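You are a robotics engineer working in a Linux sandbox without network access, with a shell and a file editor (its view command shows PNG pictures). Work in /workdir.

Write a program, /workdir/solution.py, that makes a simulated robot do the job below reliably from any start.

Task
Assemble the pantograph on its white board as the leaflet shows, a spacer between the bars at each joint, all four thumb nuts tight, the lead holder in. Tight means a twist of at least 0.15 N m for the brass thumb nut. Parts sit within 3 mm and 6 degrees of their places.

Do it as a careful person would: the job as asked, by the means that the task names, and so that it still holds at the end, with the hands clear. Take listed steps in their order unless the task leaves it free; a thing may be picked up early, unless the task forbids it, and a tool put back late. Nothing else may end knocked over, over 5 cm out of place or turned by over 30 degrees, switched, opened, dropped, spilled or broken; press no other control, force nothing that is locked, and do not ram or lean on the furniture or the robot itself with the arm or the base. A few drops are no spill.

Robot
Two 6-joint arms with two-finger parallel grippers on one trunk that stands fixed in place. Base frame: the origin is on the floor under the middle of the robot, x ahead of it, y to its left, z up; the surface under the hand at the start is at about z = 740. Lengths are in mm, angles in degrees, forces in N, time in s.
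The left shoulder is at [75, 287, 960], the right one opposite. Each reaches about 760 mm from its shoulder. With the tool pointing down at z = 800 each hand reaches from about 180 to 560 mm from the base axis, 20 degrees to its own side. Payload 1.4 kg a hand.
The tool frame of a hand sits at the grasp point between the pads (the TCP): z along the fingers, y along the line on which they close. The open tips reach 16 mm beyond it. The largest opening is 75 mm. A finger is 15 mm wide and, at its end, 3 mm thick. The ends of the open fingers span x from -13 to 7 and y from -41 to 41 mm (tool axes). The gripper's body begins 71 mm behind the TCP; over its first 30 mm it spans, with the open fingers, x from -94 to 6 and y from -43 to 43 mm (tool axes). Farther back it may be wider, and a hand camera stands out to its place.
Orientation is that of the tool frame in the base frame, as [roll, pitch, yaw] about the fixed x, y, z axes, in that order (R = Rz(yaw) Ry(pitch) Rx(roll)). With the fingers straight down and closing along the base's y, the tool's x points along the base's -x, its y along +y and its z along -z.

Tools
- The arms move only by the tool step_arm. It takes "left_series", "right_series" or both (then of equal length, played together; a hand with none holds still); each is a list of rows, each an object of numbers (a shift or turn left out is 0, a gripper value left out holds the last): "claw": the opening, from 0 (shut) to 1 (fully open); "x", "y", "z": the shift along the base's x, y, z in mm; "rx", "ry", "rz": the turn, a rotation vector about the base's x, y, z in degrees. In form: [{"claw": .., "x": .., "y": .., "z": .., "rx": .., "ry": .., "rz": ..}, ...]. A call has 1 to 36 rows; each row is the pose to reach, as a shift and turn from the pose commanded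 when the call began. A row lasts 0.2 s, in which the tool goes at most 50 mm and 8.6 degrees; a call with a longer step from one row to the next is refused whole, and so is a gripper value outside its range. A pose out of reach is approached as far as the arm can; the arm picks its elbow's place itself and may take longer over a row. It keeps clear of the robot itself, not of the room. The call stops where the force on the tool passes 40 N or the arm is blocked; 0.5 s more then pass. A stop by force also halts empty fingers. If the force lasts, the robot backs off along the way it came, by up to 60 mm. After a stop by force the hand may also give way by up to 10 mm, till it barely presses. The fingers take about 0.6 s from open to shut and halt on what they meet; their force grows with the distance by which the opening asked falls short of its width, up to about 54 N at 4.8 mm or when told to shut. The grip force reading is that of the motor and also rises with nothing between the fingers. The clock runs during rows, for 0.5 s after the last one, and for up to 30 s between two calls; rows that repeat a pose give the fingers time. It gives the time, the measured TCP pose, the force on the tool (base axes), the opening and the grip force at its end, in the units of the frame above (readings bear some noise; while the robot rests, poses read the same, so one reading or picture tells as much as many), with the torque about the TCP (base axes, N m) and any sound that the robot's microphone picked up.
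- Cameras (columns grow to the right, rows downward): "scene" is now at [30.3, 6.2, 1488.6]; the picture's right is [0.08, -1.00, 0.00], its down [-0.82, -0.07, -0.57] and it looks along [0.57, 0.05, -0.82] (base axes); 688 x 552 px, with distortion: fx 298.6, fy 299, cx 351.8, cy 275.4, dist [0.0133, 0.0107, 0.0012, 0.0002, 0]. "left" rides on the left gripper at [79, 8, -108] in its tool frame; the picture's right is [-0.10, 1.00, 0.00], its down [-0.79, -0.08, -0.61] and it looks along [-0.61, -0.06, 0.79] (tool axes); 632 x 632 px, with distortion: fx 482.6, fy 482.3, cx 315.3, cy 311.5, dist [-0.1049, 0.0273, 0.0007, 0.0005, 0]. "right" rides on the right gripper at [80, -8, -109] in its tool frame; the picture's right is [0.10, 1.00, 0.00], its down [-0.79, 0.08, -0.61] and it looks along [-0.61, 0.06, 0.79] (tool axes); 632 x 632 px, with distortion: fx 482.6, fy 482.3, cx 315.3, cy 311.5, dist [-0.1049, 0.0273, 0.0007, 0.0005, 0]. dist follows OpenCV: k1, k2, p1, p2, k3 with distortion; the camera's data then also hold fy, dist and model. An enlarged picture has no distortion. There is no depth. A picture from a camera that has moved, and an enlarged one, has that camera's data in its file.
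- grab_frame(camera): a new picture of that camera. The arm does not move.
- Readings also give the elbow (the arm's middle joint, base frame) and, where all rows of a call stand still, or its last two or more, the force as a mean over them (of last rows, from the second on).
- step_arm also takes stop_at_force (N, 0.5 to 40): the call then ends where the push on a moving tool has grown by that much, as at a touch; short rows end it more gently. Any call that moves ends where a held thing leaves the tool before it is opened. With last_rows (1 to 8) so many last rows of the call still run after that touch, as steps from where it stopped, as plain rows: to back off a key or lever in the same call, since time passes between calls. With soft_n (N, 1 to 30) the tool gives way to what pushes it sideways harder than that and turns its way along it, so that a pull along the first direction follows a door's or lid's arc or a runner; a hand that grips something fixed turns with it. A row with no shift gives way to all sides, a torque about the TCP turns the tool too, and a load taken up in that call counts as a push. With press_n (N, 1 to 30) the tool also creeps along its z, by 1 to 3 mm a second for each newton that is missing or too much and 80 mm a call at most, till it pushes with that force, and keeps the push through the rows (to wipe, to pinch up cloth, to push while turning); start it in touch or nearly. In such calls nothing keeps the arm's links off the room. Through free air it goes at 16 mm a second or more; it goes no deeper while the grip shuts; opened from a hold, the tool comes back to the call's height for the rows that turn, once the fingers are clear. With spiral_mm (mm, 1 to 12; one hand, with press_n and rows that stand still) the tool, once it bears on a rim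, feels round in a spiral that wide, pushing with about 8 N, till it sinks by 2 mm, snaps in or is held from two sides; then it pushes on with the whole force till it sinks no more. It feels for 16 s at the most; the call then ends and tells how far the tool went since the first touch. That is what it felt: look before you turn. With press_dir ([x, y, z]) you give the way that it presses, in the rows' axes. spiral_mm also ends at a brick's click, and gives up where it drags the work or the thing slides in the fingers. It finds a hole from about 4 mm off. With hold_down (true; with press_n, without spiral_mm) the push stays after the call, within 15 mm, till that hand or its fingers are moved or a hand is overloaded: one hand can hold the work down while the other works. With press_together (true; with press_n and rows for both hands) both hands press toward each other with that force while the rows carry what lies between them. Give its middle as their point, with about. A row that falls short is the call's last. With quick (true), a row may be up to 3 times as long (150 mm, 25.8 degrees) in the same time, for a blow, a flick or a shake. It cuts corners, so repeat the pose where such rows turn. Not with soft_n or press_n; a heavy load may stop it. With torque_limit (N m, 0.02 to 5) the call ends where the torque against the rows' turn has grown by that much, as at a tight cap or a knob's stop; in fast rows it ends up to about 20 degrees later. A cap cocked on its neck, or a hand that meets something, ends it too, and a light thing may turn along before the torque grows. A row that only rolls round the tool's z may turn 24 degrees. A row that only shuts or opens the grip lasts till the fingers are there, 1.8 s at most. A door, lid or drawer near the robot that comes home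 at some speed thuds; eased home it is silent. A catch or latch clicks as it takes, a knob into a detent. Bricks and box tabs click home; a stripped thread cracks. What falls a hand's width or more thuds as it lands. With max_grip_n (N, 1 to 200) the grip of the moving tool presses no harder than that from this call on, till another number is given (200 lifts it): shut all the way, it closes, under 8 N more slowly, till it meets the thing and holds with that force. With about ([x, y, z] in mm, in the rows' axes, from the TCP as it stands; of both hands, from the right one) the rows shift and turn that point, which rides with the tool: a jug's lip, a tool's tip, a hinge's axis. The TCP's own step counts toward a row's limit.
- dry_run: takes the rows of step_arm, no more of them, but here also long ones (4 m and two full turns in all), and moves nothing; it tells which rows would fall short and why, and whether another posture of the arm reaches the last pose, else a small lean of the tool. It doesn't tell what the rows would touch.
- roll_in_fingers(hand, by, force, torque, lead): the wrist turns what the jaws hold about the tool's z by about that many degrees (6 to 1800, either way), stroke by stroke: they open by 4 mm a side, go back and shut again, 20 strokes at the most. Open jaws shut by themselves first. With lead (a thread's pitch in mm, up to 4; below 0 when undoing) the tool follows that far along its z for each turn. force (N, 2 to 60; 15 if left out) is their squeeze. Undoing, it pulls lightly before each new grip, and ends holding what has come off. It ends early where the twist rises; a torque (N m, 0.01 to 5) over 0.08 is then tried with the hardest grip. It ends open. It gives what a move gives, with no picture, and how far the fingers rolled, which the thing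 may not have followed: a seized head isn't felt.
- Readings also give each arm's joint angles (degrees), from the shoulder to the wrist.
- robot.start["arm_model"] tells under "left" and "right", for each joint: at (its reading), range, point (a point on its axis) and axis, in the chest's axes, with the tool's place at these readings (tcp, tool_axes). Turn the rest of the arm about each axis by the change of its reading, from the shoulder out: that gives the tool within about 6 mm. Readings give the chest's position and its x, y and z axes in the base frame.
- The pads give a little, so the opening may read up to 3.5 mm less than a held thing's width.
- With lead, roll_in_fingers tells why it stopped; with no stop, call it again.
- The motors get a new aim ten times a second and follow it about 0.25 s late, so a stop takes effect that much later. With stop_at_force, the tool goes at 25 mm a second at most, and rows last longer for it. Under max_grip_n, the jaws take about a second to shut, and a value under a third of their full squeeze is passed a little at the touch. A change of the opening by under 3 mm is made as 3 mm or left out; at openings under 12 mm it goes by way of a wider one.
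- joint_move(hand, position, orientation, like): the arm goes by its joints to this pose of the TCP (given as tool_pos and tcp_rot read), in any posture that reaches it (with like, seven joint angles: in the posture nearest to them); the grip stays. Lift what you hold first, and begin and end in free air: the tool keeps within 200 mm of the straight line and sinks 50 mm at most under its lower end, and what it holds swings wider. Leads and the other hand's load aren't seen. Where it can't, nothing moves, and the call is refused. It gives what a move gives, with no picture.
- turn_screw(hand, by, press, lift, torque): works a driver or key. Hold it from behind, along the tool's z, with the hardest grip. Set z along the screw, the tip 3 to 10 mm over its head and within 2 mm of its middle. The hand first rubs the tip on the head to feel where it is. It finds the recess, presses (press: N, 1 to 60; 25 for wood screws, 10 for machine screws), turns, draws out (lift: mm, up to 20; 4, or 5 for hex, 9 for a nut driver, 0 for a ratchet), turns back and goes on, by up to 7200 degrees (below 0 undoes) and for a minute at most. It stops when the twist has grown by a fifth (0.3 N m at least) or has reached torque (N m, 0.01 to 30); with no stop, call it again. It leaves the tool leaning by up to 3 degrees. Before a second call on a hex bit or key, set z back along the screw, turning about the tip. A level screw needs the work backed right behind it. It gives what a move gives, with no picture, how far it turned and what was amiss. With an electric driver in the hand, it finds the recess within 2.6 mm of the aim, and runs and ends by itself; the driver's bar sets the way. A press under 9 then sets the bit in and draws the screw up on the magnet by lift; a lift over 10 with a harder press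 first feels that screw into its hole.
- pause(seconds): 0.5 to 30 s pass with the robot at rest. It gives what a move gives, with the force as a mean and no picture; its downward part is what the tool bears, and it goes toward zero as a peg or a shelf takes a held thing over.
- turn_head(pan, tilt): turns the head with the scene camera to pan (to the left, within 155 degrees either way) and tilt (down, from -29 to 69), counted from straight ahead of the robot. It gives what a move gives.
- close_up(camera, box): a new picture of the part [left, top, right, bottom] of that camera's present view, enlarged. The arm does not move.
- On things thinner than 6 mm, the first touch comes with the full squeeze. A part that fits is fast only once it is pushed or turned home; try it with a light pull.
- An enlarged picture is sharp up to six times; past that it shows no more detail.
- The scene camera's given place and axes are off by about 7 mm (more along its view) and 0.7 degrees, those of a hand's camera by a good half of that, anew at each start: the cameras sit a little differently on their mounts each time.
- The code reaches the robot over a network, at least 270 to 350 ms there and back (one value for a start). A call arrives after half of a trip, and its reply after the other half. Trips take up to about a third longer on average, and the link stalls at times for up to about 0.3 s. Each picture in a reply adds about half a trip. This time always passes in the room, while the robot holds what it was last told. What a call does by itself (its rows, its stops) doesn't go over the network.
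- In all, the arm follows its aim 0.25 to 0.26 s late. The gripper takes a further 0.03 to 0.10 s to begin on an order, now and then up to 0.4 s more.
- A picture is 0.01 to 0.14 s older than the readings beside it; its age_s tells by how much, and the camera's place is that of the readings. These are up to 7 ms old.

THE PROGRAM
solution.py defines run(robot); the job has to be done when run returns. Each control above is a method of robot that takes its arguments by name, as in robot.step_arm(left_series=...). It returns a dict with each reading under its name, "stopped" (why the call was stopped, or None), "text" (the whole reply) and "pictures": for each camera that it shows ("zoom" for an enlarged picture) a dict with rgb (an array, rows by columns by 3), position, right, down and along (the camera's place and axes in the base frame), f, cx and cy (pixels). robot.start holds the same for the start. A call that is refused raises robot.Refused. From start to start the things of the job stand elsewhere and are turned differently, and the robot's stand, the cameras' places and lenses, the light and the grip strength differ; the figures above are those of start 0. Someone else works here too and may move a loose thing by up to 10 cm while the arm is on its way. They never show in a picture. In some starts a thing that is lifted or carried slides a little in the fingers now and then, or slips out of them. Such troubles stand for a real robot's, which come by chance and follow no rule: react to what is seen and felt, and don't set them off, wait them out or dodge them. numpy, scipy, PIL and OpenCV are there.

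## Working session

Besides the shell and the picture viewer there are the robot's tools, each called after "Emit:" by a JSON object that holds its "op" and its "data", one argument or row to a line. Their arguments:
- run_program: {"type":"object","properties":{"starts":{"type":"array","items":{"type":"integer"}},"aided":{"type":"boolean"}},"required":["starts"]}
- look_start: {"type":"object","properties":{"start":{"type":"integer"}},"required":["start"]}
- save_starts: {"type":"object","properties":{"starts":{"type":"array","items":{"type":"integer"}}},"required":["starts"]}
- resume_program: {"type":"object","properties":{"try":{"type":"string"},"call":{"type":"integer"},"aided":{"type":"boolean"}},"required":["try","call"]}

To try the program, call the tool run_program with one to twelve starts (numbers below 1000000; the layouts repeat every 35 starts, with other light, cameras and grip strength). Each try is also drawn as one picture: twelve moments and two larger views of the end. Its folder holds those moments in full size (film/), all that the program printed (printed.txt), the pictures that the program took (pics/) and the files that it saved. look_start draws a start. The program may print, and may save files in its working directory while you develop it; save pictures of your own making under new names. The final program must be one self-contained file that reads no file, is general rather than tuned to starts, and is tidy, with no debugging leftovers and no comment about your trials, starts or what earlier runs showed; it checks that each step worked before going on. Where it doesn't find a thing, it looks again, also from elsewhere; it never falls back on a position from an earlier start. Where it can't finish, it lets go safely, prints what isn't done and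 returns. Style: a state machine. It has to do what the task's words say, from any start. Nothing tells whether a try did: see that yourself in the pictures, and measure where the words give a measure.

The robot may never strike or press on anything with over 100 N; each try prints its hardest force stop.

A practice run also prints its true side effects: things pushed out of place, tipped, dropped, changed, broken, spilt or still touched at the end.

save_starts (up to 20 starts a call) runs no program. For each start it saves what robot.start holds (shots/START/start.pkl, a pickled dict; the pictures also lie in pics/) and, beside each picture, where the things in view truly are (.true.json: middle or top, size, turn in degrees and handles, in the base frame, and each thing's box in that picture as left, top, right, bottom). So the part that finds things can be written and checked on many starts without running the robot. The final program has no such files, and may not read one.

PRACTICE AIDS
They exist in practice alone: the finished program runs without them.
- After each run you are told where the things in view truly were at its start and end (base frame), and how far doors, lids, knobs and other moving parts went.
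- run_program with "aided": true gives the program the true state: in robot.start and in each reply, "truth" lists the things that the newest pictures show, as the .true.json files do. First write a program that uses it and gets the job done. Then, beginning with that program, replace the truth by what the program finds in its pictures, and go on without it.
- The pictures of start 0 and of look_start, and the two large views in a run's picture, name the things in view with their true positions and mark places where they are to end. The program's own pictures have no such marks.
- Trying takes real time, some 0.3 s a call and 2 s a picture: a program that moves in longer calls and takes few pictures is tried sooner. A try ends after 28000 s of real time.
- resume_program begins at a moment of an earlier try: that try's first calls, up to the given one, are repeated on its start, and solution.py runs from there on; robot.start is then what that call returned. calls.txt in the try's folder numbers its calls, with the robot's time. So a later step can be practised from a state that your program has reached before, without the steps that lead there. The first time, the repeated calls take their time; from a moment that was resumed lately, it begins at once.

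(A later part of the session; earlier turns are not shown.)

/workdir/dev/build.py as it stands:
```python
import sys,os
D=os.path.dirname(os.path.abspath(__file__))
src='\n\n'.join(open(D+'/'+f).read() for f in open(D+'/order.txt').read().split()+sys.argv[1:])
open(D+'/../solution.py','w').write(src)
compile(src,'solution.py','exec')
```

```bash
cd /workdir; cat src/geometry.py src/camera.py
```

```text
"""Assembles the pantograph: pivots, lower bars, spacers, upper bars, thumb nuts, lead holder.

Things are found by fitting models of their edges to the pictures. The white board is the
reference for all places, and each arm is calibrated against it. Lengths are in mm, angles
in degrees; a pose is a 4 x 4 matrix, and most helpers also take stacks of them.
"""
import contextlib
import functools
import itertools
import math
from dataclasses import dataclass, field, replace
from enum import Enum, auto

import cv2
import numpy as np
from scipy.spatial import ConvexHull
from scipy.spatial.transform import Rotation
from scipy.stats.qmc import Halton


# ---------------------------------------------------------------- poses

IDENTITY = np.eye(3)
EX, EY, EZ = IDENTITY


def norm(vectors):
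    return np.sqrt(np.einsum("...i,...i", vectors, vectors))


def unit(vectors):
    return vectors / (norm(vectors)[..., None] + 1e-12)


def stack(*columns):
    return np.stack(np.broadcast_arrays(*columns), -1).astype(float)


def turn(axis, angle):
    """The rotation about a coordinate axis (0, 1 or 2)."""
    c, s = np.cos(np.radians(angle)), np.sin(np.radians(angle))
    R = np.tile(IDENTITY, np.shape(angle) + (1, 1))
    i, j = (axis + 1) % 3, (axis + 2) % 3
    R[..., i, i], R[..., i, j], R[..., j, i], R[..., j, j] = c, -s, s, c
    return R


def rot(vector):
    matrices = Rotation.from_rotvec(np.radians(vector).reshape(-1, 3)).as_matrix()
    return matrices.reshape(np.shape(vector) + (3,))


def rotvec(R):
    return np.degrees(Rotation.from_matrix(R.reshape(-1, 3, 3)).as_rotvec()).reshape(R.shape[:-1])


def pose(R=IDENTITY, p=(0, 0, 0)):
    T = np.zeros(np.broadcast_shapes(np.shape(R)[:-2], np.shape(p)[:-1]) + (4, 4))
    T[..., :3, :3], T[..., :3, 3], T[..., 3, 3] = R, p, 1.0
    return T


def flat(x, y, z, yaw=0.0):
    return pose(turn(2, yaw), stack(x, y, z))


def inv(T):
    R = T[..., :3, :3].swapaxes(-1, -2)
    return pose(R, -(R @ T[..., :3, 3:])[..., 0])


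def apply(T, points):
    """The points as carried by a pose, or by each pose of a stack."""
    carried = T[..., :3, :3].reshape(-1, 3) @ np.reshape(points, (-1, 3)).T + T[..., :3, 3].reshape(-1, 1)
    return np.moveaxis(carried.reshape(T.shape[:-2] + (3,) + np.shape(points)[:-1]), T.ndim - 2, -1)


def shifted(T, shift):
    return pose(T[..., :3, :3], T[..., :3, 3] + shift)


def raised(T, height):
    return shifted(T, stack(0, 0, height))


def difference(a, b):
    """The shift and the rotation vector that take pose b to pose a."""
    turned = rotvec(a[..., :3, :3] @ b[..., :3, :3].swapaxes(-1, -2))
    return np.concatenate([a[..., :3, 3] - b[..., :3, 3], turned], -1)


def displaced(T, change):
    return pose(rot(change[..., 3:]) @ T[..., :3, :3], T[..., :3, 3] + change[..., :3])


def twist(frame, vector):
    """The motion by a shift and a rotation vector that are given in a frame."""
    return frame @ pose(rot(vector[..., 3:]), vector[..., :3]) @ inv(frame)


def heading(vector):
    return np.degrees(np.arctan2(vector[..., 1], vector[..., 0]))


def tilt(T):
    return np.degrees(np.arccos(np.clip(T[..., 2, 2], -1, 1)))


def tool_rot(yaw, pitch):
    """Fingers down and the camera behind them, then leaning back by pitch and heading along yaw."""
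    return turn(2, yaw) @ turn(1, 180.0 - np.asarray(pitch))


def combinations(*values):
    return np.array(list(itertools.product(*values)), float)


def grid(*ranges):
    """All combinations of the values -half ... half in steps, for pairs (half, step); 0 stands for none."""
    return combinations(*[np.arange(-(r[0] // r[1]), r[0] // r[1] + 1) * r[1] if r else [0] for r in ranges])


# ---------------------------------------------------------------- kinematics

SIDE = {"left": 1.0, "right": -1.0}
ARM_BASE = {hand: np.array([60.0, 300.0 * side, 960.0]) for hand, side in SIDE.items()}
JOINT_LOW = np.array([-145.0, -85.0, 25.0, -86.5, 4.0, -116.0])
JOINT_HIGH = np.array([170.0, 115.0, 172.0, 86.5, 176.0, 116.0])
SHOULDER, UPPER_ARM, FOREARM, FOREARM_BEND, WRIST_LINK = 20.0, 264.0, 252.24, 13.76, 74.0
WRIST_IN_TOOL = np.array([-44.0, 0.0, -166.3])


def link_angles(q):
    """How far the upper arm, the forearm and the wrist link lean from the vertical, in radians."""
    return np.radians([q[..., 1], q[..., 1] + q[..., 2] - FOREARM_BEND, q[..., 1] + q[..., 2] + q[..., 3]])


def forward(hand, q):
    """The tool's pose for six joint angles."""
    side, (a, b, c) = SIDE[hand], link_angles(q)
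    wrist = stack(SHOULDER + UPPER_ARM * np.sin(a) + FOREARM * np.sin(b) + WRIST_LINK * np.sin(c), 0,
                  UPPER_ARM * np.cos(a) + FOREARM * np.cos(b) + WRIST_LINK * np.cos(c))
    R = turn(1, np.degrees(c)) @ turn(0, -side * (q[..., 4] - 90)) @ turn(2, -side * q[..., 5])
    return pose(turn(2, -side * q[..., 0]), ARM_BASE[hand]) @ pose(R, wrist - R @ WRIST_IN_TOOL)


def inverse(hand, T):
    """The joint angles for a pose, elbow up; out of reach, the arm is stretched toward it."""
    side, wrist = SIDE[hand], apply(T, WRIST_IN_TOOL) - ARM_BASE[hand]
    R = turn(2, -heading(wrist)) @ T[..., :3, :3]
    lean = np.arctan2(R[..., 0, 2], R[..., 2, 2]) % (2 * np.pi)
    swing, roll = np.arcsin(np.clip(-R[..., 1, 2], -1, 1)), np.arctan2(R[..., 1, 0], R[..., 1, 1])
    out = norm(wrist[..., :2]) - SHOULDER - WRIST_LINK * np.sin(lean)
    up = wrist[..., 2] - WRIST_LINK * np.cos(lean)
    bend = np.arccos(np.clip((out ** 2 + up ** 2 - UPPER_ARM ** 2 - FOREARM ** 2) / (2 * UPPER_ARM * FOREARM), -1, 1))
    rise = np.arctan2(out, up) - np.arctan2(FOREARM * np.sin(bend), UPPER_ARM + FOREARM * np.cos(bend))
    q = np.degrees(stack(-side * np.radians(heading(wrist)), rise, bend, lean - rise - bend, -side * swing, -side * roll))
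    return q + [0, 0, FOREARM_BEND, -FOREARM_BEND, 90, 0]


def feasible(q):
    """The nearest joint angles within their ranges; a bent elbow draws the tool in and leaves it its height."""
    lack = np.maximum(JOINT_LOW[2] - q[..., 2:3], 0)
    return np.clip(q + lack * [0, -0.49, 1, -0.51, 0, 0], JOINT_LOW, JOINT_HIGH)


def stretch(elbow):
    """The length of the arm from its shoulder to its wrist link."""
    return (UPPER_ARM + FOREARM) * np.cos(np.radians(elbow - FOREARM_BEND) / 2)


def gravity_loads(hand, q):
    """Rough torques (N m) that the arm's own weight puts on its joints."""
    (a, b, c), swing = link_angles(q), np.radians(q[..., 4] - 90)
    wrist = (0.8 + 0.52 * np.cos(swing)) * np.sin(c)
    elbow = wrist + 4.9 * np.sin(b)
    return stack(0, elbow + 7.9 * np.sin(a), elbow, wrist, 0.52 * np.sin(swing) * np.cos(c), 0)
# ---------------------------------------------------------------- pictures

@dataclass(eq=False)
class View:
    """A picture with its lens, the pose of its camera and what may be in the way in it."""
    rgb: np.ndarray
    camera: np.ndarray
    focal: np.ndarray
    centre: np.ndarray
    dist: np.ndarray
    covers: tuple = ()
    source: "View" = None

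    @classmethod
    def of(cls, picture):
        u, _, v = np.linalg.svd(np.column_stack([picture["right"], picture["down"], picture["along"]]))
        return cls(np.asarray(picture["rgb"]), pose(u @ v, picture["position"]),
                   stack(picture["f"], picture.get("fy", picture["f"])), stack(picture["cx"], picture["cy"]),
                   np.asarray(picture.get("dist", np.zeros(5)), float))

    @property
    def eye(self):
        return self.camera[:3, 3]

    @property
    def size(self):
        return np.array(self.rgb.shape[1::-1])

    def tone(self):
        return np.log(cv2.GaussianBlur(self.rgb.astype(np.float32), (0, 0), 0.6) + 40.0)

    def project(self, points):
        """The pixels of points; those behind the camera come to lie far outside the picture."""
        x, y, z = np.moveaxis(apply(inv(self.camera), points), -1, 0).astype(np.float32)
        x, y = np.where(z > 30, x / np.maximum(z, 30), 9), y / np.maximum(z, 30)
        if self.dist.any():
            (k1, k2, p1, p2, _), r2 = self.dist.tolist(), np.minimum(x * x + y * y, 2.5)
            gain = 1 + (k1 + k2 * r2) * r2 + 2 * (p1 * y + p2 * x)
            x, y = x * gain + p2 * r2, y * gain + p1 * r2
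        return np.stack([x * self.focal[0] + self.centre[0], y * self.focal[1] + self.centre[1]], -1)

    def scale(self, point):
        """Pixels to the millimetre at a point."""
        return self.focal[0] / max(apply(inv(self.camera), point)[2], 20.0)

    def frames(self, pixels, border=4):
        (u, v), (width, height) = np.moveaxis(pixels, -1, 0), self.size - 1 - border
        return (u > border) & (v > border) & (u < width) & (v < height)

    def shows(self, points, border=4):
        inside = self.frames(self.project(points), border)
        return inside if self.source is None else inside & self.source.shows(points, border)

    def crop(self, point, span, scale):
        """The picture of a span round a point that a camera turned toward it would take."""
        along = unit(point - self.eye)
        right = unit(np.cross(self.camera[:3, 1], along))
        camera = pose(np.column_stack([right, np.cross(along, right), along]), self.eye)
        count, distance = int(span * scale), norm(point - self.eye)
        steps = (np.arange(count) - (count - 1) / 2) / scale
        pixels = self.project(apply(camera, stack(steps[None], steps[:, None], distance)))
        rgb = cv2.GaussianBlur(self.rgb, (0, 0), max(0.4 * self.scale(point) / scale - 0.2, 0.1))
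        return View(sample(rgb, pixels), camera, np.full(2, scale * distance), np.full(2, (count - 1) / 2),
                    np.zeros(5), self.covers, self)


def sample(image, pixels):
    """The image's values at any array of pixels."""
    listed = np.asarray(pixels, np.float32).reshape(-1, 2)
    padded = np.r_[listed, np.zeros((-len(listed) % 1024 or 1024, 2), np.float32)].reshape(-1, 1024, 2)
    values = cv2.remap(image, padded[..., 0], padded[..., 1], cv2.INTER_LINEAR, borderMode=cv2.BORDER_REPLICATE)
    return values.reshape(padded.size // 2, -1)[:len(listed)].reshape(pixels.shape[:-1] + image.shape[2:])


def take_picture(robot, camera, lens=None, point=None, span=None):
    """A new picture; given a point and the camera's whole view as lens, enlarged to a span round it."""
    if point is None:
        return View.of(robot.grab_frame(camera=camera)["pictures"][camera])
    half = np.clip(span * lens.scale(point) / lens.size[0], 1 / 6, 0.99) * lens.size / 2
    centre = np.clip(lens.project(point), half, lens.size - half)
    box = [int(round(v)) for v in (*(centre - half), *(centre + half))]
    return View.of(robot.close_up(camera=camera, box=box)["pictures"]["zoom"])


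# ---------------------------------------------------------------- fitting edges

INDEPENDENT_POINTS = 30


def visible_edges(view, bodies, covers=(), spacing=4.0):
    """The bodies' edge points that the view shows, with their tangents and ways out."""
    found = []
    for body in bodies:
        stride = int(np.clip(spacing / view.scale(body.pose[:3, 3]) / Shape.STEP, 1, 24))
        points, tangents, outward = body.shape.outline(apply(inv(body.pose), view.eye), stride)
        edges = np.stack([apply(body.pose, points), tangents @ body.pose[:3, :3].T, outward @ body.pose[:3, :3].T])
        found.append(edges[:, edges[0, :, 2] > body.floor])
    edges = np.concatenate(found, 1)
    edges = edges[:, view.shows(edges[0])]
    return edges[:, ~hidden(edges[0], view.eye, [*bodies, *covers, *view.covers])]


def edge_normals(view, points, tangents):
    pixels = view.project(points)
    return pixels, unit(view.project(points + 0.5 * tangents) - pixels)[..., ::-1] * [-1, 1]


def gradient_products(tone, blur):
    """The structure tensor of the colours, scaled so that a step reads about its height squared."""
    soft, gain = cv2.GaussianBlur(tone, (0, 0), blur), 2.5 * math.hypot(blur, 1.0) / 8
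    gx, gy = cv2.Sobel(soft, cv2.CV_32F, 1, 0) * gain, cv2.Sobel(soft, cv2.CV_32F, 0, 1) * gain
    return np.dstack([(gx * gx).mean(2), (gx * gy).mean(2), (gy * gy).mean(2)])


def edge_strength(products, normals):
    """Between 0 and 1: how clearly edges with those normals run there."""
    (xx, xy, yy), (nx, ny) = np.moveaxis(products, -1, 0), np.moveaxis(normals.astype(np.float32), -1, 0)
    across = np.maximum(xx * nx * nx + 2 * xy * nx * ny + yy * ny * ny, 0)
    height, share = np.sqrt(across), across / (xx + yy + 1e-5)
    return height / (height + 0.08) * share * share * share


def nearest_edges(view, pixels, normals, reach):
    """For each point the offset along its normal to the likeliest edge, and that edge's height."""
    steps = np.arange(-reach - 2, reach + 3.0)
    line, along = pixels[:, None] + steps[:, None] * normals[:, None], normals[:, None, ::-1] * [1, -1]
    profile = np.mean([sample(view.tone, line + k * along) for k in range(-2, 3)], 0)
    slope = np.sqrt(((profile[:, 2:] - profile[:, :-2]) ** 2).mean(2))
    before, middle, after = slope[:, :-2], slope[:, 1:-1], slope[:, 2:]
    height = middle * ((middle >= before) & (middle > after))
    best = np.arange(len(pixels)), (height / (height + 0.1) * np.exp(-0.7 * (steps[2:-2] / reach) ** 2)).argmax(1)
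    shift = 0.5 * (before[best] - after[best]) / (before[best] - 2 * middle[best] + after[best] - 1e-9)
    return steps[2:-2][best[1]] + np.clip(shift, -0.5, 0.5), height[best]


@dataclass
class Fit:
    motion: np.ndarray
    vector: np.ndarray
    covariance: np.ndarray
    support: float
    count: int


def fit_edges(shots, frame, sigma, start=np.zeros(6), reaches=(8, 6, 4, 3, 2, 2), covers=()):
    """Moves bodies together till their edges lie on those in the pictures.

    A shot is a view and the bodies in it; sigma is the expected size of the motion along and
    about the axes of the frame. The support is the share of edge points that found an edge.
    """
    vector, prior = np.array(start, float), np.diag(np.asarray(sigma, float) ** -2)
    for reach in reaches:
        motion = twist(frame, vector)
        nudges, rows = twist(frame, vector + 0.05 * np.eye(6)) @ inv(motion), []
        for view, bodies in shots:
            points, tangents, _ = visible_edges(view, moved(bodies, motion), covers)
            pixels, normals = edge_normals(view, points, tangents)
            slopes = ((view.project(apply(nudges, points)) - pixels) * normals).sum(-1) / 0.05
            rows.append(np.column_stack([*slopes, *nearest_edges(view, pixels, normals, reach)]))
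        J, miss, height = np.split(np.concatenate(rows), [6, 7], 1)
        if len(J) < 10:
            return Fit(motion, vector, np.linalg.inv(prior), 0.0, len(J))
        step, trust = np.zeros((6, 1)), min(1.0, INDEPENDENT_POINTS / len(J))
        for tolerance in np.geomspace(reach * 0.6, max(0.6, reach * 0.25), 5):
            weight = trust * height ** 2 / (height ** 2 + 0.04 ** 2) / (1 + ((miss - J @ step) / tolerance) ** 2) ** 2
            information = J.T @ (J * weight) + prior
            step = np.linalg.solve(information, J.T @ (weight * miss) - prior @ vector[:, None])
        vector = vector + step[:, 0]
    support = float(np.mean((np.abs(miss - J @ step) < 0.6 * reaches[-1]) & (height > 0.025)))
    return Fit(twist(frame, vector), vector, np.linalg.inv(information), support, len(J))


def search_edges(view, bodies, frame, vectors, blur, covers=()):
    """The edge strength that the bodies gather under trial motions; a few edge points weed out the poor ones first."""
    points, tangents, _ = visible_edges(view, bodies, covers)
    products, motions, left = gradient_products(view.tone, blur), twist(frame, vectors), np.arange(len(vectors))
    for count in (48, 200):
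        scores, some = np.zeros(len(vectors)), np.linspace(0, len(points) - 1, min(len(points), count)).astype(int)
        for batch in np.array_split(left, len(left) * count // 30000 + 1) if len(points) >= 10 else ():
            trial = apply(motions[batch], points[some])
            pixels, normals = edge_normals(view, trial, apply(pose(motions[batch, :3, :3]), tangents[some]))
            scores[batch] = (edge_strength(sample(products, pixels), normals) * view.frames(pixels)).mean(1)
        left = np.argsort(-scores)[:len(vectors) // 15 + 100]
    return scores


def align(shots, frame, sigma, vectors, blur=2.0, tries=2, covers=(), **options):
    """The best fit from the most promising of the trial motions."""
    scores = sum(search_edges(view, bodies, frame, vectors, blur, covers) for view, bodies in shots)
    steps, fits = [np.diff(np.unique(values)).min(initial=np.inf) for values in vectors.T], []
    for _ in range(min(tries, len(vectors))):
        start = vectors[scores.argmax()]
        fits.append(fit_edges(shots, frame, sigma, start, covers=covers, **options))
        scores[(np.abs(vectors - start) < 1.5 * np.array(steps)).all(1)] = -1.0
    return max(fits, key=lambda fit: fit.support)
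```

```bash
cd /workdir; cat src/shapes.py src/harness.py src/build.py
```

```text
# ---------------------------------------------------------------- shapes

CONVEX, CONCAVE, ROD_LEFT, ROD_RIGHT = range(4)


class Solid:
    """A convex body."""

    def __init__(self, corners):
        self.corners = np.asarray(corners, float)
        hull = ConvexHull(self.corners)
        self.planes, self.faces = np.unique(np.round(hull.equations, 5), axis=0), self.corners[hull.simplices]
        self.centre = (self.corners.min(0) + self.corners.max(0)) / 2
        self.radius = norm(self.corners - self.centre).max()

    def skin(self, spacing):
        """Points all over its surface, about that far apart, its corners among them."""
        points = [self.corners]
        for a, b, c in self.faces:
            count = math.ceil(2 * max(norm(a - b), norm(b - c), norm(c - a)) / spacing)
            shares = combinations(range(count + 1), range(count + 1)) / count
            points.append(a + shares[shares.sum(1) <= 1.0001] @ np.array([b - a, c - a]))
        points = np.concatenate(points)
        points = points[np.argsort(-self.depth(points, 2), kind="stable")]
        _, first = np.unique(np.round((points - self.centre) / spacing), axis=0, return_index=True)
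        return np.unique(np.r_[self.corners, points[first]], axis=0)

    def depth(self, points, rank=1):
        """How far points lie outside the nearest face (or the second nearest); below 0 inside."""
        return np.sort(points @ self.planes[:, :3].T + self.planes[:, 3], -1)[..., -rank]


class Shape:
    """A rigid thing as convex solids (for hiding and touching) and sampled edges (for fitting)."""

    STEP = 0.5

    def __init__(self):
        self.solids, self.edges = [], np.zeros((0, 14))

    def _add(self, points, tangents, first, second, radius, mode):
        columns = [np.broadcast_to(c, points.shape) for c in (points, tangents, first, second)]
        self.edges = np.r_[self.edges, np.hstack(columns + [np.broadcast_to([radius, mode], (len(points), 2))])]
        return self

    def line(self, a, b, first=EZ, second=0.0, radius=0.0, mode=CONVEX):
        """An edge between faces with the normals first and second, rounded by radius."""
        a, b = np.asarray(a, float), np.asarray(b, float)
        count = max(1, int(norm(b - a) / self.STEP))
        return self._add(a + np.outer((np.arange(count) + 0.5) / count, b - a), unit(b - a), first, second, radius, mode)

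    def ring(self, radius, z, up=1.0, out=1.0, mode=CONVEX, at=(0, 0)):
        radial = turn(2, np.linspace(0, 360, int(2 * np.pi * radius / self.STEP), endpoint=False)) @ EX
        return self._add(radial * radius + [*at, z], np.cross(EZ, radial), EZ * up, radial * out, 0.0, mode)

    def rod(self, radius, low, high, at=(0, 0)):
        for mode in (ROD_LEFT, ROD_RIGHT):
            self.line([*at, low], [*at, high], 0.0, 0.0, radius, mode)
        return self

    def hull(self, corners):
        self.solids.append(Solid(corners))
        return self

    def block(self, low, high):
        return self.hull(combinations(*zip(low, high)))

    def drum(self, radius, low, high, at=(0, 0)):
        rim = turn(2, np.arange(0, 360, 22.5)) @ EX * radius
        return self.hull(np.r_[rim + [*at, low], rim + [*at, high]])

    def box(self, low, high, radius=0.0, foot=True):
        """A block with its twelve edges, rounded by radius; those of its foot may be left out."""
        inner = np.array([low, high], float) + [[radius], [-radius]]
        for k, si, sj in itertools.product(range(3), (0, 1), (0, 1)):
            i, j, ends = (k + 1) % 3, (k + 2) % 3, inner.copy()
            ends[:, i], ends[:, j] = inner[si, i], inner[sj, j]
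            if foot or ends[1, 2] > inner[0, 2]:
                self.line(*ends, IDENTITY[i] * (2 * si - 1), IDENTITY[j] * (2 * sj - 1), radius)
        return self.block(low, high)

    def skin(self):
        return np.concatenate([solid.skin(4.0) for solid in self.solids])

    def outline(self, eye, stride):
        """The edge points that face an eye, their tangents and, on the silhouette, the way out."""
        e = self.edges[stride // 2::stride]
        point, tangent, first, second, radius, mode = e[:, :3], e[:, 3:6], e[:, 6:9], e[:, 9:12], e[:, 12:13], e[:, 13]
        ray = unit(eye - point)
        facing = stack((first * ray).sum(1), (second * ray).sum(1))
        is_rod, crease, across = mode >= ROD_LEFT, (facing > 0.02).all(1), np.cross(tangent, ray)
        keep = np.where(mode == CONCAVE, (facing > 0.12).all(1), (facing > 0.02).any(1) | is_rod) & (norm(across) > 0.2)
        sign = np.where(is_rod, np.where(mode == ROD_LEFT, 1.0, -1.0), np.sign((across * (first + second)).sum(1)))
        out = np.where(crease[:, None], (first + second) * 0.7071, unit(across) * sign[:, None])
        rim = (~crease & (norm(second) > 0) | is_rod)[:, None]
        return (point + radius * out)[keep], tangent[keep], (out * rim)[keep]


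@dataclass(eq=False)
class Body:
    """A shape at a pose. As a cover it counts as larger by margin; below its floor it is not to be seen."""
    shape: Shape
    pose: np.ndarray
    margin: float = -0.35
    floor: float = -np.inf


def moved(bodies, motion):
    return [replace(body, pose=motion @ body.pose) for body in bodies]


def hidden(points, eye, bodies):
    """Which points lie behind one of the bodies, as seen from the eye."""
    result, distances, ways = np.zeros(len(points), bool), norm(points - eye), unit(points - eye)
    for body in bodies:
        start = apply(inv(body.pose), eye)
        for solid in body.shape.solids:
            offset, radius = solid.centre - start, solid.radius + abs(body.margin)
            grazing = math.sqrt(offset @ offset - radius ** 2) if offset @ offset > radius ** 2 else -np.inf
            index = np.flatnonzero((ways @ (body.pose[:3, :3] @ offset) > grazing) & ~result)
            if len(index):
                slope = ways[index] @ (body.pose[:3, :3] @ solid.planes[:, :3].T)
                slope[np.abs(slope) < 1e-9] = 1e-9
                cut = (body.margin - solid.planes[:, :3] @ start - solid.planes[:, 3]) / slope
                enter, leave = np.where(slope < 0, cut, 0).max(1), np.where(slope > 0, cut, np.inf).min(1)
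                result[index] = np.maximum(enter, 0) < np.minimum(leave, distances[index])
    return result


class Relief:
    """The height of everything on the table, on a grid of millimetres."""

    LOW, SIZE = np.array([-100, -850]), np.array([1100, 1700])

    def __init__(self, bodies, ground):
        self.levels = {0: np.full(self.SIZE, ground, np.float32)}
        for body in bodies:
            for solid in body.shape.solids:
                self._draw(solid, body.pose)

    def _draw(self, solid, T):
        corners = apply(T, solid.corners)[:, :2] - self.LOW
        low, high = (np.clip(v, 0, self.SIZE).astype(int) for v in (corners.min(0), corners.max(0) + 2))
        x, y = np.ogrid[low[0]:high[0], low[1]:high[1]]
        top, bottom = np.inf, -np.inf
        for a, b, c, d in solid.planes @ inv(T):
            z = -(a * (x + self.LOW[0]) + b * (y + self.LOW[1]) + d) / (c if abs(c) > 1e-6 else 1e-6)
            top, bottom = (top, np.maximum(bottom, z)) if c < -1e-6 else (np.minimum(top, z), bottom)
        patch = self.levels[0][low[0]:high[0], low[1]:high[1]]
        patch[:] = np.where(top > bottom, np.maximum(patch, top), patch)

    def height(self, points, reach=0):
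        """The greatest height within a reach of each point."""
        if reach not in self.levels:
            outline = cv2.getStructuringElement(cv2.MORPH_ELLIPSE if reach < 16 else cv2.MORPH_RECT, (2 * reach + 1,) * 2)
            self.levels[reach] = cv2.dilate(self.levels[0], outline)
        i, j = (np.clip(points[..., k] + (0.5 - self.LOW[k]), 0, self.SIZE[k] - 1).astype(np.int32) for k in (0, 1))
        return self.levels[reach][i, j]

    def clearance(self, poses, points, reach=0):
        """For each pose, the least height of points that ride with it over what is within their reach."""
        stacked, points, least = poses.reshape(-1, 4, 4).astype(np.float32), points.astype(np.float32), []
        for chunk in np.array_split(stacked, len(stacked) * len(points) // 400000 + 1):
            placed = apply(chunk, points)
            least.append((placed[..., 2] - self.height(placed, reach)).min(-1))
        return np.concatenate(least).reshape(poses.shape[:-2])
import pickle as _pickle
import glob as _glob
import traceback as _traceback
import time as _time


class Spy:
    """Dev only: counts calls, keeps a log, saves and loads checkpoints."""
    def __init__(self, robot):
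        self._robot, self.calls, self.start, self.Refused = robot, RESUME[1] if RESUME else 0, robot.start, robot.Refused
        self.troubles = 0
        self.file, self.raw = open("log.txt", "a"), open("raw.txt", "a")
        self.now, self.last_truth, self.reply, self.t0 = robot.start.get("time_s", 0), [], robot.start, _time.time()

    def __getattr__(self, name):
        if name.startswith("__"):
        method = getattr(self._robot, name)
        def call(**k):
            self.calls += 1
            reply = method(**k)
            self.now = reply.get("time_s", self.now)
            if name in ("grab_frame", "close_up"):
                self.last_truth = reply.get("truth", [])
            else:
                self.reply = reply
            plain = ("time_s", "chest", "head pan") + tuple(h + k for h in ("left", "right") for k in (
                "_tool_pos", "_tcp_rot", "_wrist_force", "_mean force", "_ft_torque", "_finger_gap", "_grip_force", "_joint angles", "_elbow", " joints allow"))
            odd = [l for l in reply["text"].split("\n") if l.strip() and not l.startswith(plain + ("stops so far",)) and "torque grew" not in l] if name not in ("grab_frame", "close_up") else []
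            if odd:
                log("TEXT", name, odd)
            hands = [h for h in ("left", "right") if h + "_series" in k or k.get("hand") == h]
            print(self.calls, self.now, name, {q: (len(v) if q.endswith("series") else v) for q, v in k.items()},
                  *[reply.get(h + q) for h in hands for q in ("_tool_pos", "_tcp_rot", "_wrist_force", "_ft_torque", "_finger_gap", "_grip_force")], file=self.raw, flush=True)
            return reply
        return call


def log(*a):
    np.set_printoptions(suppress=True, linewidth=250, precision=1)
    a = [round(float(v), 2) if isinstance(v, (float, np.floating)) else v for v in a]
    print(f"[{SPY.calls} {SPY.now:.0f}s]", *a, file=SPY.file, flush=True)


def status(arm):
    return "F" + str(SPY.reply.get(arm.hand + "_wrist_force")) + " T" + str(SPY.reply.get(arm.hand + "_ft_torque")) + f" gap {arm.gap}"


def versus(T, kind):
    """The estimate minus the truth, both relative to the board."""
    try:
        skin = kind.shape.skin
        centre = apply(T, (skin.min(0) + skin.max(0)) / 2)
        board = [t for t in SPY.last_truth if t["name"] == "pantograph board"]
        if board:
            SPY.board = flat(*board[0]["centre"][:2], BOARD_TOP, board[0]["yaw"] + 90)
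        things = [t for t in SPY.last_truth if t["name"].split()[-1] == kind.name.split()[-1]]
        if not things:
            return ""
        centre = apply(SPY.board @ inv(SPY.job.scene.board), centre)
        t = min(things, key=lambda t: norm(centre - t["centre"]))
        return f"truth {t['centre']} tilt {t['tilt']} yaw {t['yaw']} d {(centre - t['centre']).round(1)} mytilt {tilt(T):.1f}"
    except Exception as e:
        return ""


def _names():
    named = {id(v): k for k, v in globals().items() if isinstance(v, (Shape, Kind)) or isinstance(v, type) and v.__module__ == Spy.__module__}
    named.update({id(g): f"GOALS[{i}]" for i, g in enumerate(GOALS)})
    named.update({id(v.shape): f"{k}.shape" for k, v in globals().items() if isinstance(v, Kind)})
    named.update({id(s): f"State.{s.name}" for s in State})
    return named


def checkpoint(job):
    SPY.job = job
    log("==", job.state.name, f"real {_time.time() - SPY.t0:.0f} cpu {_time.process_time():.0f}")
    named = _names()
    class P(_pickle.Pickler):
        def persistent_id(self, o):
            if isinstance(o, Spy):
                return "SPY"
            if id(o) in named:
                return named[id(o)]
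            if isinstance(o, Relief):
                return "None"
            if isinstance(o, np.ndarray) and o.ndim == 3 and o.shape[0] > 400 and o.shape[1] > 400:
                return f"np.zeros({o.shape}, np.uint8)"
    with open(f"state_{SPY.calls:04d}_{job.state.name}.pkl", "wb") as f:
        P(f).dump(job)
    SPY.troubles += job.state is State.RECOVER
    if job.state.name == STOP or SPY.troubles > 7 or _time.time() - SPY.t0 > 8400:
        raise Enough()


class Enough(Exception):
    pass


def load_state(path):
    class U(_pickle.Unpickler):
        def persistent_load(self, key):
            return eval(key)
    job = U(open(path, "rb")).load()
    if job.route is not None:
        job.route.relief = job.scene.relief(job.route.part)
    return job


class Runner:
    def __init__(self, job):
        self.job = job

    def run(self):
        try:
            self.job.run()
        except Enough:
            log("STOPPED")
        except Exception:
            log("CRASH", _traceback.format_exc())
            raise
        log("END", [g.name for g in self.job.open_goals()])


def resume(robot):
    if not RESUME:
        return Runner(Job(robot))
    job = load_state(sorted(_glob.glob(f"/workdir/runs/{RESUME[0]}/state_{RESUME[1]:04d}_{RESUME[2]}*.pkl"))[0])
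    if RESUME[3:]:
        globals()["job"] = job
        SPY.job = job
        try:
            exec(open(RESUME[3]).read() if RESUME[3].endswith(".py") else RESUME[3], globals())
        except Exception:
            log("CRASH", _traceback.format_exc())
            job.state = State.DONE
    return Runner(job)


def spy(robot):
    global SPY
    SPY = Spy(robot)
    import os
    log({k: v for k, v in os.environ.items() if "THREAD" in k}, cv2.getNumThreads())
    return SPY


def overlay(view, things, covers=(), name=""):
    img = ((view.rgb / 255.) ** 0.8 * 255).astype(np.uint8)
    for u in view.project(visible_edges(view, things, covers)[0]):
        cv2.circle(img, (int(u[0] * 16), int(u[1] * 16)), 12, (255, 0, 255), -1, cv2.LINE_AA, 4)
    cv2.imwrite(f"ov_{SPY.calls:04d}{name}.jpg", img[..., ::-1], [cv2.IMWRITE_JPEG_QUALITY, 80])
"""build.py final | dev [TRY CALL STATE [code]]"""
import os, sys
D = '/workdir/src/'
text = "\n\n\n".join(open(D + f).read().strip("\n") for f in open(D + 'order.txt').read().split()) + "\n"
if sys.argv[1] == 'final':
    text = "".join(l for l in text.splitlines(True) if not l.rstrip().endswith("# DEV"))
else:
    a = sys.argv[2:]
    text += "\n\nRESUME = " + repr((a[0], int(a[1]), *a[2:]) if a else None) + f"\nSTOP = {os.environ.get('STOP')!r}\n" + open(D + 'harness.py').read()
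compile(text, 'solution.py', 'exec')
open('/workdir/solution.py', 'w').write(text)
print(len(text.splitlines()), 'lines')
```

```bash
cd /workdir; cat src/lib.py src/t_load.py src/t_mount.py src/st_insert.py src/t_job.py; ls runs | tail -20; nproc; free -g
```

```text
import os,json,glob,pickle,sys,time
from PIL import Image
sys.path.insert(0,'/workdir/dev')
from mont import mont
from layouts import layout
D='/workdir/src'
for _f in open(D+'/order.txt').read().split():
    exec(compile(open(D+'/'+_f).read(),_f,'exec'))
np.set_printoptions(suppress=True,linewidth=170,precision=2)
def loadfile(f):
    p=json.load(open(f[:-4]+'.json')); p['rgb']=np.array(Image.open(f).convert('RGB')); return p
def loadpic(run,n):
    return loadfile(glob.glob(f'/workdir/runs/{run}*/pics/{n:03d}_*.png')[0])
def draw(view,bodies,covers=(),up=1,img=None,col=(255,0,255),gamma=0.8):
    if img is None:
        img=cv2.resize(((view.rgb/255.)**gamma*255).astype(np.uint8),None,fx=up,fy=up,interpolation=cv2.INTER_CUBIC)
    if bodies:
        p=view.project(visible_edges(view,bodies,covers)[0])
        for u in (p+0.5)*up-0.5: cv2.circle(img,(int(u[0]*16),int(u[1]*16)),10,col,-1,cv2.LINE_AA,4)
    return img
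SURVEYS=(0,1,3,4,5,7,9,12,13,19,25,32)
def survey_pics(s):
    return [loadfile(f) for f in sorted(glob.glob(f'/workdir/runs/008_start{s}/pics/*.png'))[-4:]]
class FakeArm:
    def __init__(s,c):
        s.c=c; s.pose=c['pose']; s.gap=c['gap']; s.hand=c['hand']; s.load=None
    @property
    def carried(s): return Body(s.load.shape,s.pose@s.load.pose)
    def look(s,*a):
        v=View.of(loadfile(s.c['file'])); v.camera=s.c['camera']; v.covers=[Body(finger_solids(round(s.gap)),s.pose,1.0)]
        return v
def case(c):
    sc=Scene(None); sc.board=c['board']; sc.mats={globals()[k]:T for k,T in c['mats'].items()}; sc.leaflet=c['leaflet']; sc.front=c['front']; sc.greys=c['greys']
    for p,(T,g) in zip(sc.parts,c['parts']): p.pose=T; p.goal=None if g is None else GOALS[g]
    arm=FakeArm(c); part=None if c['part'] is None else sc.parts[c['part']]
    if c['load'] is not None: arm.load=Body(part.kind.shape,c['load'])
    return sc,arm,part
def cases(run): return pickle.load(open(glob.glob(f'/workdir/cases/{run}*.pkl')[0],'rb'))
def log(*a): pass
def overlay(*a,**k): pass
def versus(*a): return ''
import sys; sys.path.insert(0,'/workdir/src')
import lib
from lib import *
np.set_printoptions(precision=1)
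for run in sys.argv[1:]:
  prev=None
  for c in cases(run):
    if c['load'] is None or c['state'] not in('INSERT','FETCH','LAY_DOWN'): continue
    sc,arm,part=case(c); kind=part.kind
    if c['by']=='sight_board' and not kind.long: continue
    if c['state']=='FETCH': cur=first=c['load']; print(kind.name,c['hand'],round(180-tilt(arm.pose@inv(arm.pose)@inv(c['grasp'][0]))),c['grasp'][1])
    arm.load.pose=cur
    view=arm.look(); frame=arm.pose@pose(p=11*EZ); step=min(4.0,240/kind.span)
    near=refit(view,[arm.carried],frame,[1.2,.7,1.2,1.5,3,1.5],grid((2,1),(1,1),(2,1),0,0,0))
    wide=refit(view,[arm.carried],frame,[4,2,4,4,10,4],grid((7,1),(1,1),(7,1),0,(12,step),0))
    fit=wide if wide.support>near.support+.15 else near
    cur=inv(arm.pose)@fit.motion@arm.carried.pose
    print('  ',c['call'],near.vector,f'{near.support:.2f}','|',wide.vector,f'{wide.support:.2f}','W' if fit is wide else '','| total',difference(cur,first),flush=True)
import sys; sys.path.insert(0,'/workdir/src')
import lib
from lib import *
np.set_printoptions(precision=1)
for run in sys.argv[1:]:
  for c in cases(run):
    if c['by']!='sight_mounted' or c['state']!='CHECK': continue
    sc,arm,part=case(c); kind=part.kind
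    view=arm.look()
    near=refit(view,[part.body],part.pose,[1.2,1.2,.7,.7,.7,1.5 if not kind.long else .3],grid((2,1),(2,1),0,0,0,0),sc.bodies(part))
    vectors = grid((1, 1), (1, 1), (9, 1), 0, (6, 1) if part.kind.long else 0, 0) + [0, 0, 7, 0, 0, 0]
    wide=refit(view,[part.body],part.pose,[1,1,8,3,4,2],vectors,sc.bodies(part))
    print(c['call'],kind.name[:12].ljust(12),round(180-tilt(arm.pose)),near.vector,f'{near.support:.2f} {near.count}','|',wide.vector,f'{wide.support:.2f}',flush=True)
import sys,glob,re,collections
import numpy as np
rows=[]
for d in sorted(glob.glob(f'/workdir/runs/{sys.argv[1]}_start*')):
    cur=None
    for l in open(d+'/log.txt'):
        m=re.match(r'\[(\d+) (\d+)s\] (.*)',l)
        if not m: continue
        c,t,r=int(m[1]),int(m[2]),m[3]
        if r.startswith('FETCH'): goal=r[6:r.index(' cost')]; w=re.search(r'width (\S+)',r)[1]
        if r.startswith('CARRY'): lean=float(r.split()[-1])
        if r.startswith('== INSERT'): cur=dict(run=d.split('start')[1],call=c,goal=goal,w=w,lean=lean,t=t,lines=0,steps=[],nud=[],pressed='')
        elif cur and r.startswith('=='):
            cur['dt']=t-cur['t']; rows.append(cur); cur=None
        elif cur:
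            if ' line ' in r:
                cur['lines']+=1
                n=re.search(r'line (\(.*?\)) (\S+)',r).groups()
                if not cur['nud'] or cur['nud'][-1]!=n or cur.get('st'): cur['nud'].append(n)
                cur['st']=0
            if ' step ' in r: cur['steps'].append(float(re.search(r'over (\S+)',r)[1])); cur['st']=1
            if 'pressed' in r: cur['pressed']=re.search(r'pressed (\[.*?\])',r)[1]
by=collections.defaultdict(list)
for r in rows:
    k=r['goal'].split(' in ')[0].split(' on ')[0].split(' from ')[0]
    by[k].append(r)
for k,v in by.items():
    print(k,len(v),'tries',np.bincount([len(r['nud']) for r in v]).tolist(),'mean dt %.0f lines %.1f'%(np.mean([r['dt'] for r in v]),np.mean([r['lines'] for r in v])))
for r in rows:
    if len(r['nud'])>=int(sys.argv[2]): print(r['run'],r['call'],r['goal'],'w',r['w'],'lean',round(r['lean']),'tries',len(r['nud']),'dt',r['dt'],r['steps'],r['pressed'])
import sys; sys.path.insert(0,'/workdir/src')
import lib
from lib import *
from t_plan import scene_of, R as R0
class Fake:
    Refused=KeyError
    def __init__(s):
        s.start=R0.start; s.t=0; s.calls=0; s.T={}; s.gap={h:75.0 for h in SIDE}
        for h in SIDE:
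            r,p,y=s.start[h+'_tcp_rot']; s.T[h]=pose(turn(2,y)@turn(1,p)@turn(0,r),s.start[h+'_tool_pos'])
    def step_arm(s,**k):
        h=[h for h in SIDE if h+'_series' in k][0]; rows=k[h+'_series']; assert len(rows)<=36
        T0=s.T[h]; stopped=None; s.calls+=1; s.t+=0.85
        for r in rows:
            T=displaced(T0,np.array([r[q] for q in ('x','y','z','rx','ry','rz')]))
            d=norm(difference(T,s.T[h]).reshape(2,3)); assert (d<np.array([50,8.6])*(3 if k.get('quick') else 1)).all(),d
            s.T[h]=T; s.t+=0.2
            if 'claw' in r:
                g=r['claw']*75 or ((NUT_WIDTH if job.state in (State.RUN_DOWN,State.TIGHTEN) else job.grasp.width)-1.4)
                s.t+=0.5*(g!=s.gap[h]); s.gap[h]=g
            if 'torque_limit' in k and job.nut.turned-r['rz']>2160+k['torque_limit']/0.0085: stopped='torque'; break
        out={'stopped':stopped,'text':''}
        for h in SIDE:
            out[h+'_tcp_rot']=Rotation.from_matrix(s.T[h][:3,:3]).as_euler('xyz',degrees=True); out[h+'_tool_pos']=s.T[h][:3,3]; out[h+'_finger_gap']=s.gap[h]
        return out
def pic(v):
    robot.t+=0.55; robot.calls+=1; return v
lib.sight_loose=lambda sc,a,p: pic(p.pose)
lib.sight_load=lambda a,k: pic(False)
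lib.sight_board=lambda sc,a: pic(sc.board)
lib.sight_mounted=lambda sc,a,p: pic(p.pose)
lib.viewpoint=lambda sc,a,p,t,s,g: t
lib.status=lambda a:''
last=[0,0]
out=[]
def cp(j):
    if VERB: print(f'{robot.calls} {robot.t:.0f} cpu {time.process_time():.0f}',j.state.name)
    if j.state in (State.SEEK,State.RECOVER) or len(GOALS)-len(j.open_goals())>=int(os.environ.get('N',99)):
        out.append('FAIL' if j.state in (State.SEEK,State.RECOVER) else ''); raise StopIteration
lib.checkpoint=cp
VERB=sys.argv[1]=='v'
def lg(*a):
    if VERB and a[0] in ('FETCH','TIGHTEN','TROUBLE','CARRY'): print('    ',*a)
    if a[0]=='FETCH': out.append(f"{a[1].split()[0][:3]}{a[4]:.0f}{a[2][0].upper()}{a[8]:.0f}w{a[10]:.0f}m{a[18]:.0f}"+(f"!s{a[12]}r{abs(a[16])*10:.0f}" if a[14] else ''))
    if a[0]=='CARRY': out[-1]+=f">{a[4]:.0f}"+('' if a[1] else '+')
    if a[0]=='TIGHTEN': out[-1]+=f"/{a[2][0]}{4*a[3]-4}p{a[4]:.0f}m{a[5]:.0f}"
lib.log=lg
for n in sys.argv[2:]:
    robot=Fake(); job=Job(robot); job.scene=scene_of(int(n),flip=sys.argv[1]=='f'); job.state=State.CHOOSE; job.scene.survey=lambda:None; out.clear()
    job.is_calibrated=True
    t0=time.process_time()
    try: job.run()
    except StopIteration: pass
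    print(n,'sim',round(robot.t),'cpu',round(time.process_time()-t0),*out,flush=True)
025_start96
025_start97
026_start70
026_start83
026_start84
026_start86
026_start96
026_start97
027_start70
027_start74
027_start76
027_start78
027_start79
027_start83
027_start84
027_start85
027_start86
027_start88
027_start90
027_start97
2
               total        used        free      shared  buff/cache   available
Mem:               3           0           3           0           0           3
Swap:              0           0           0
```

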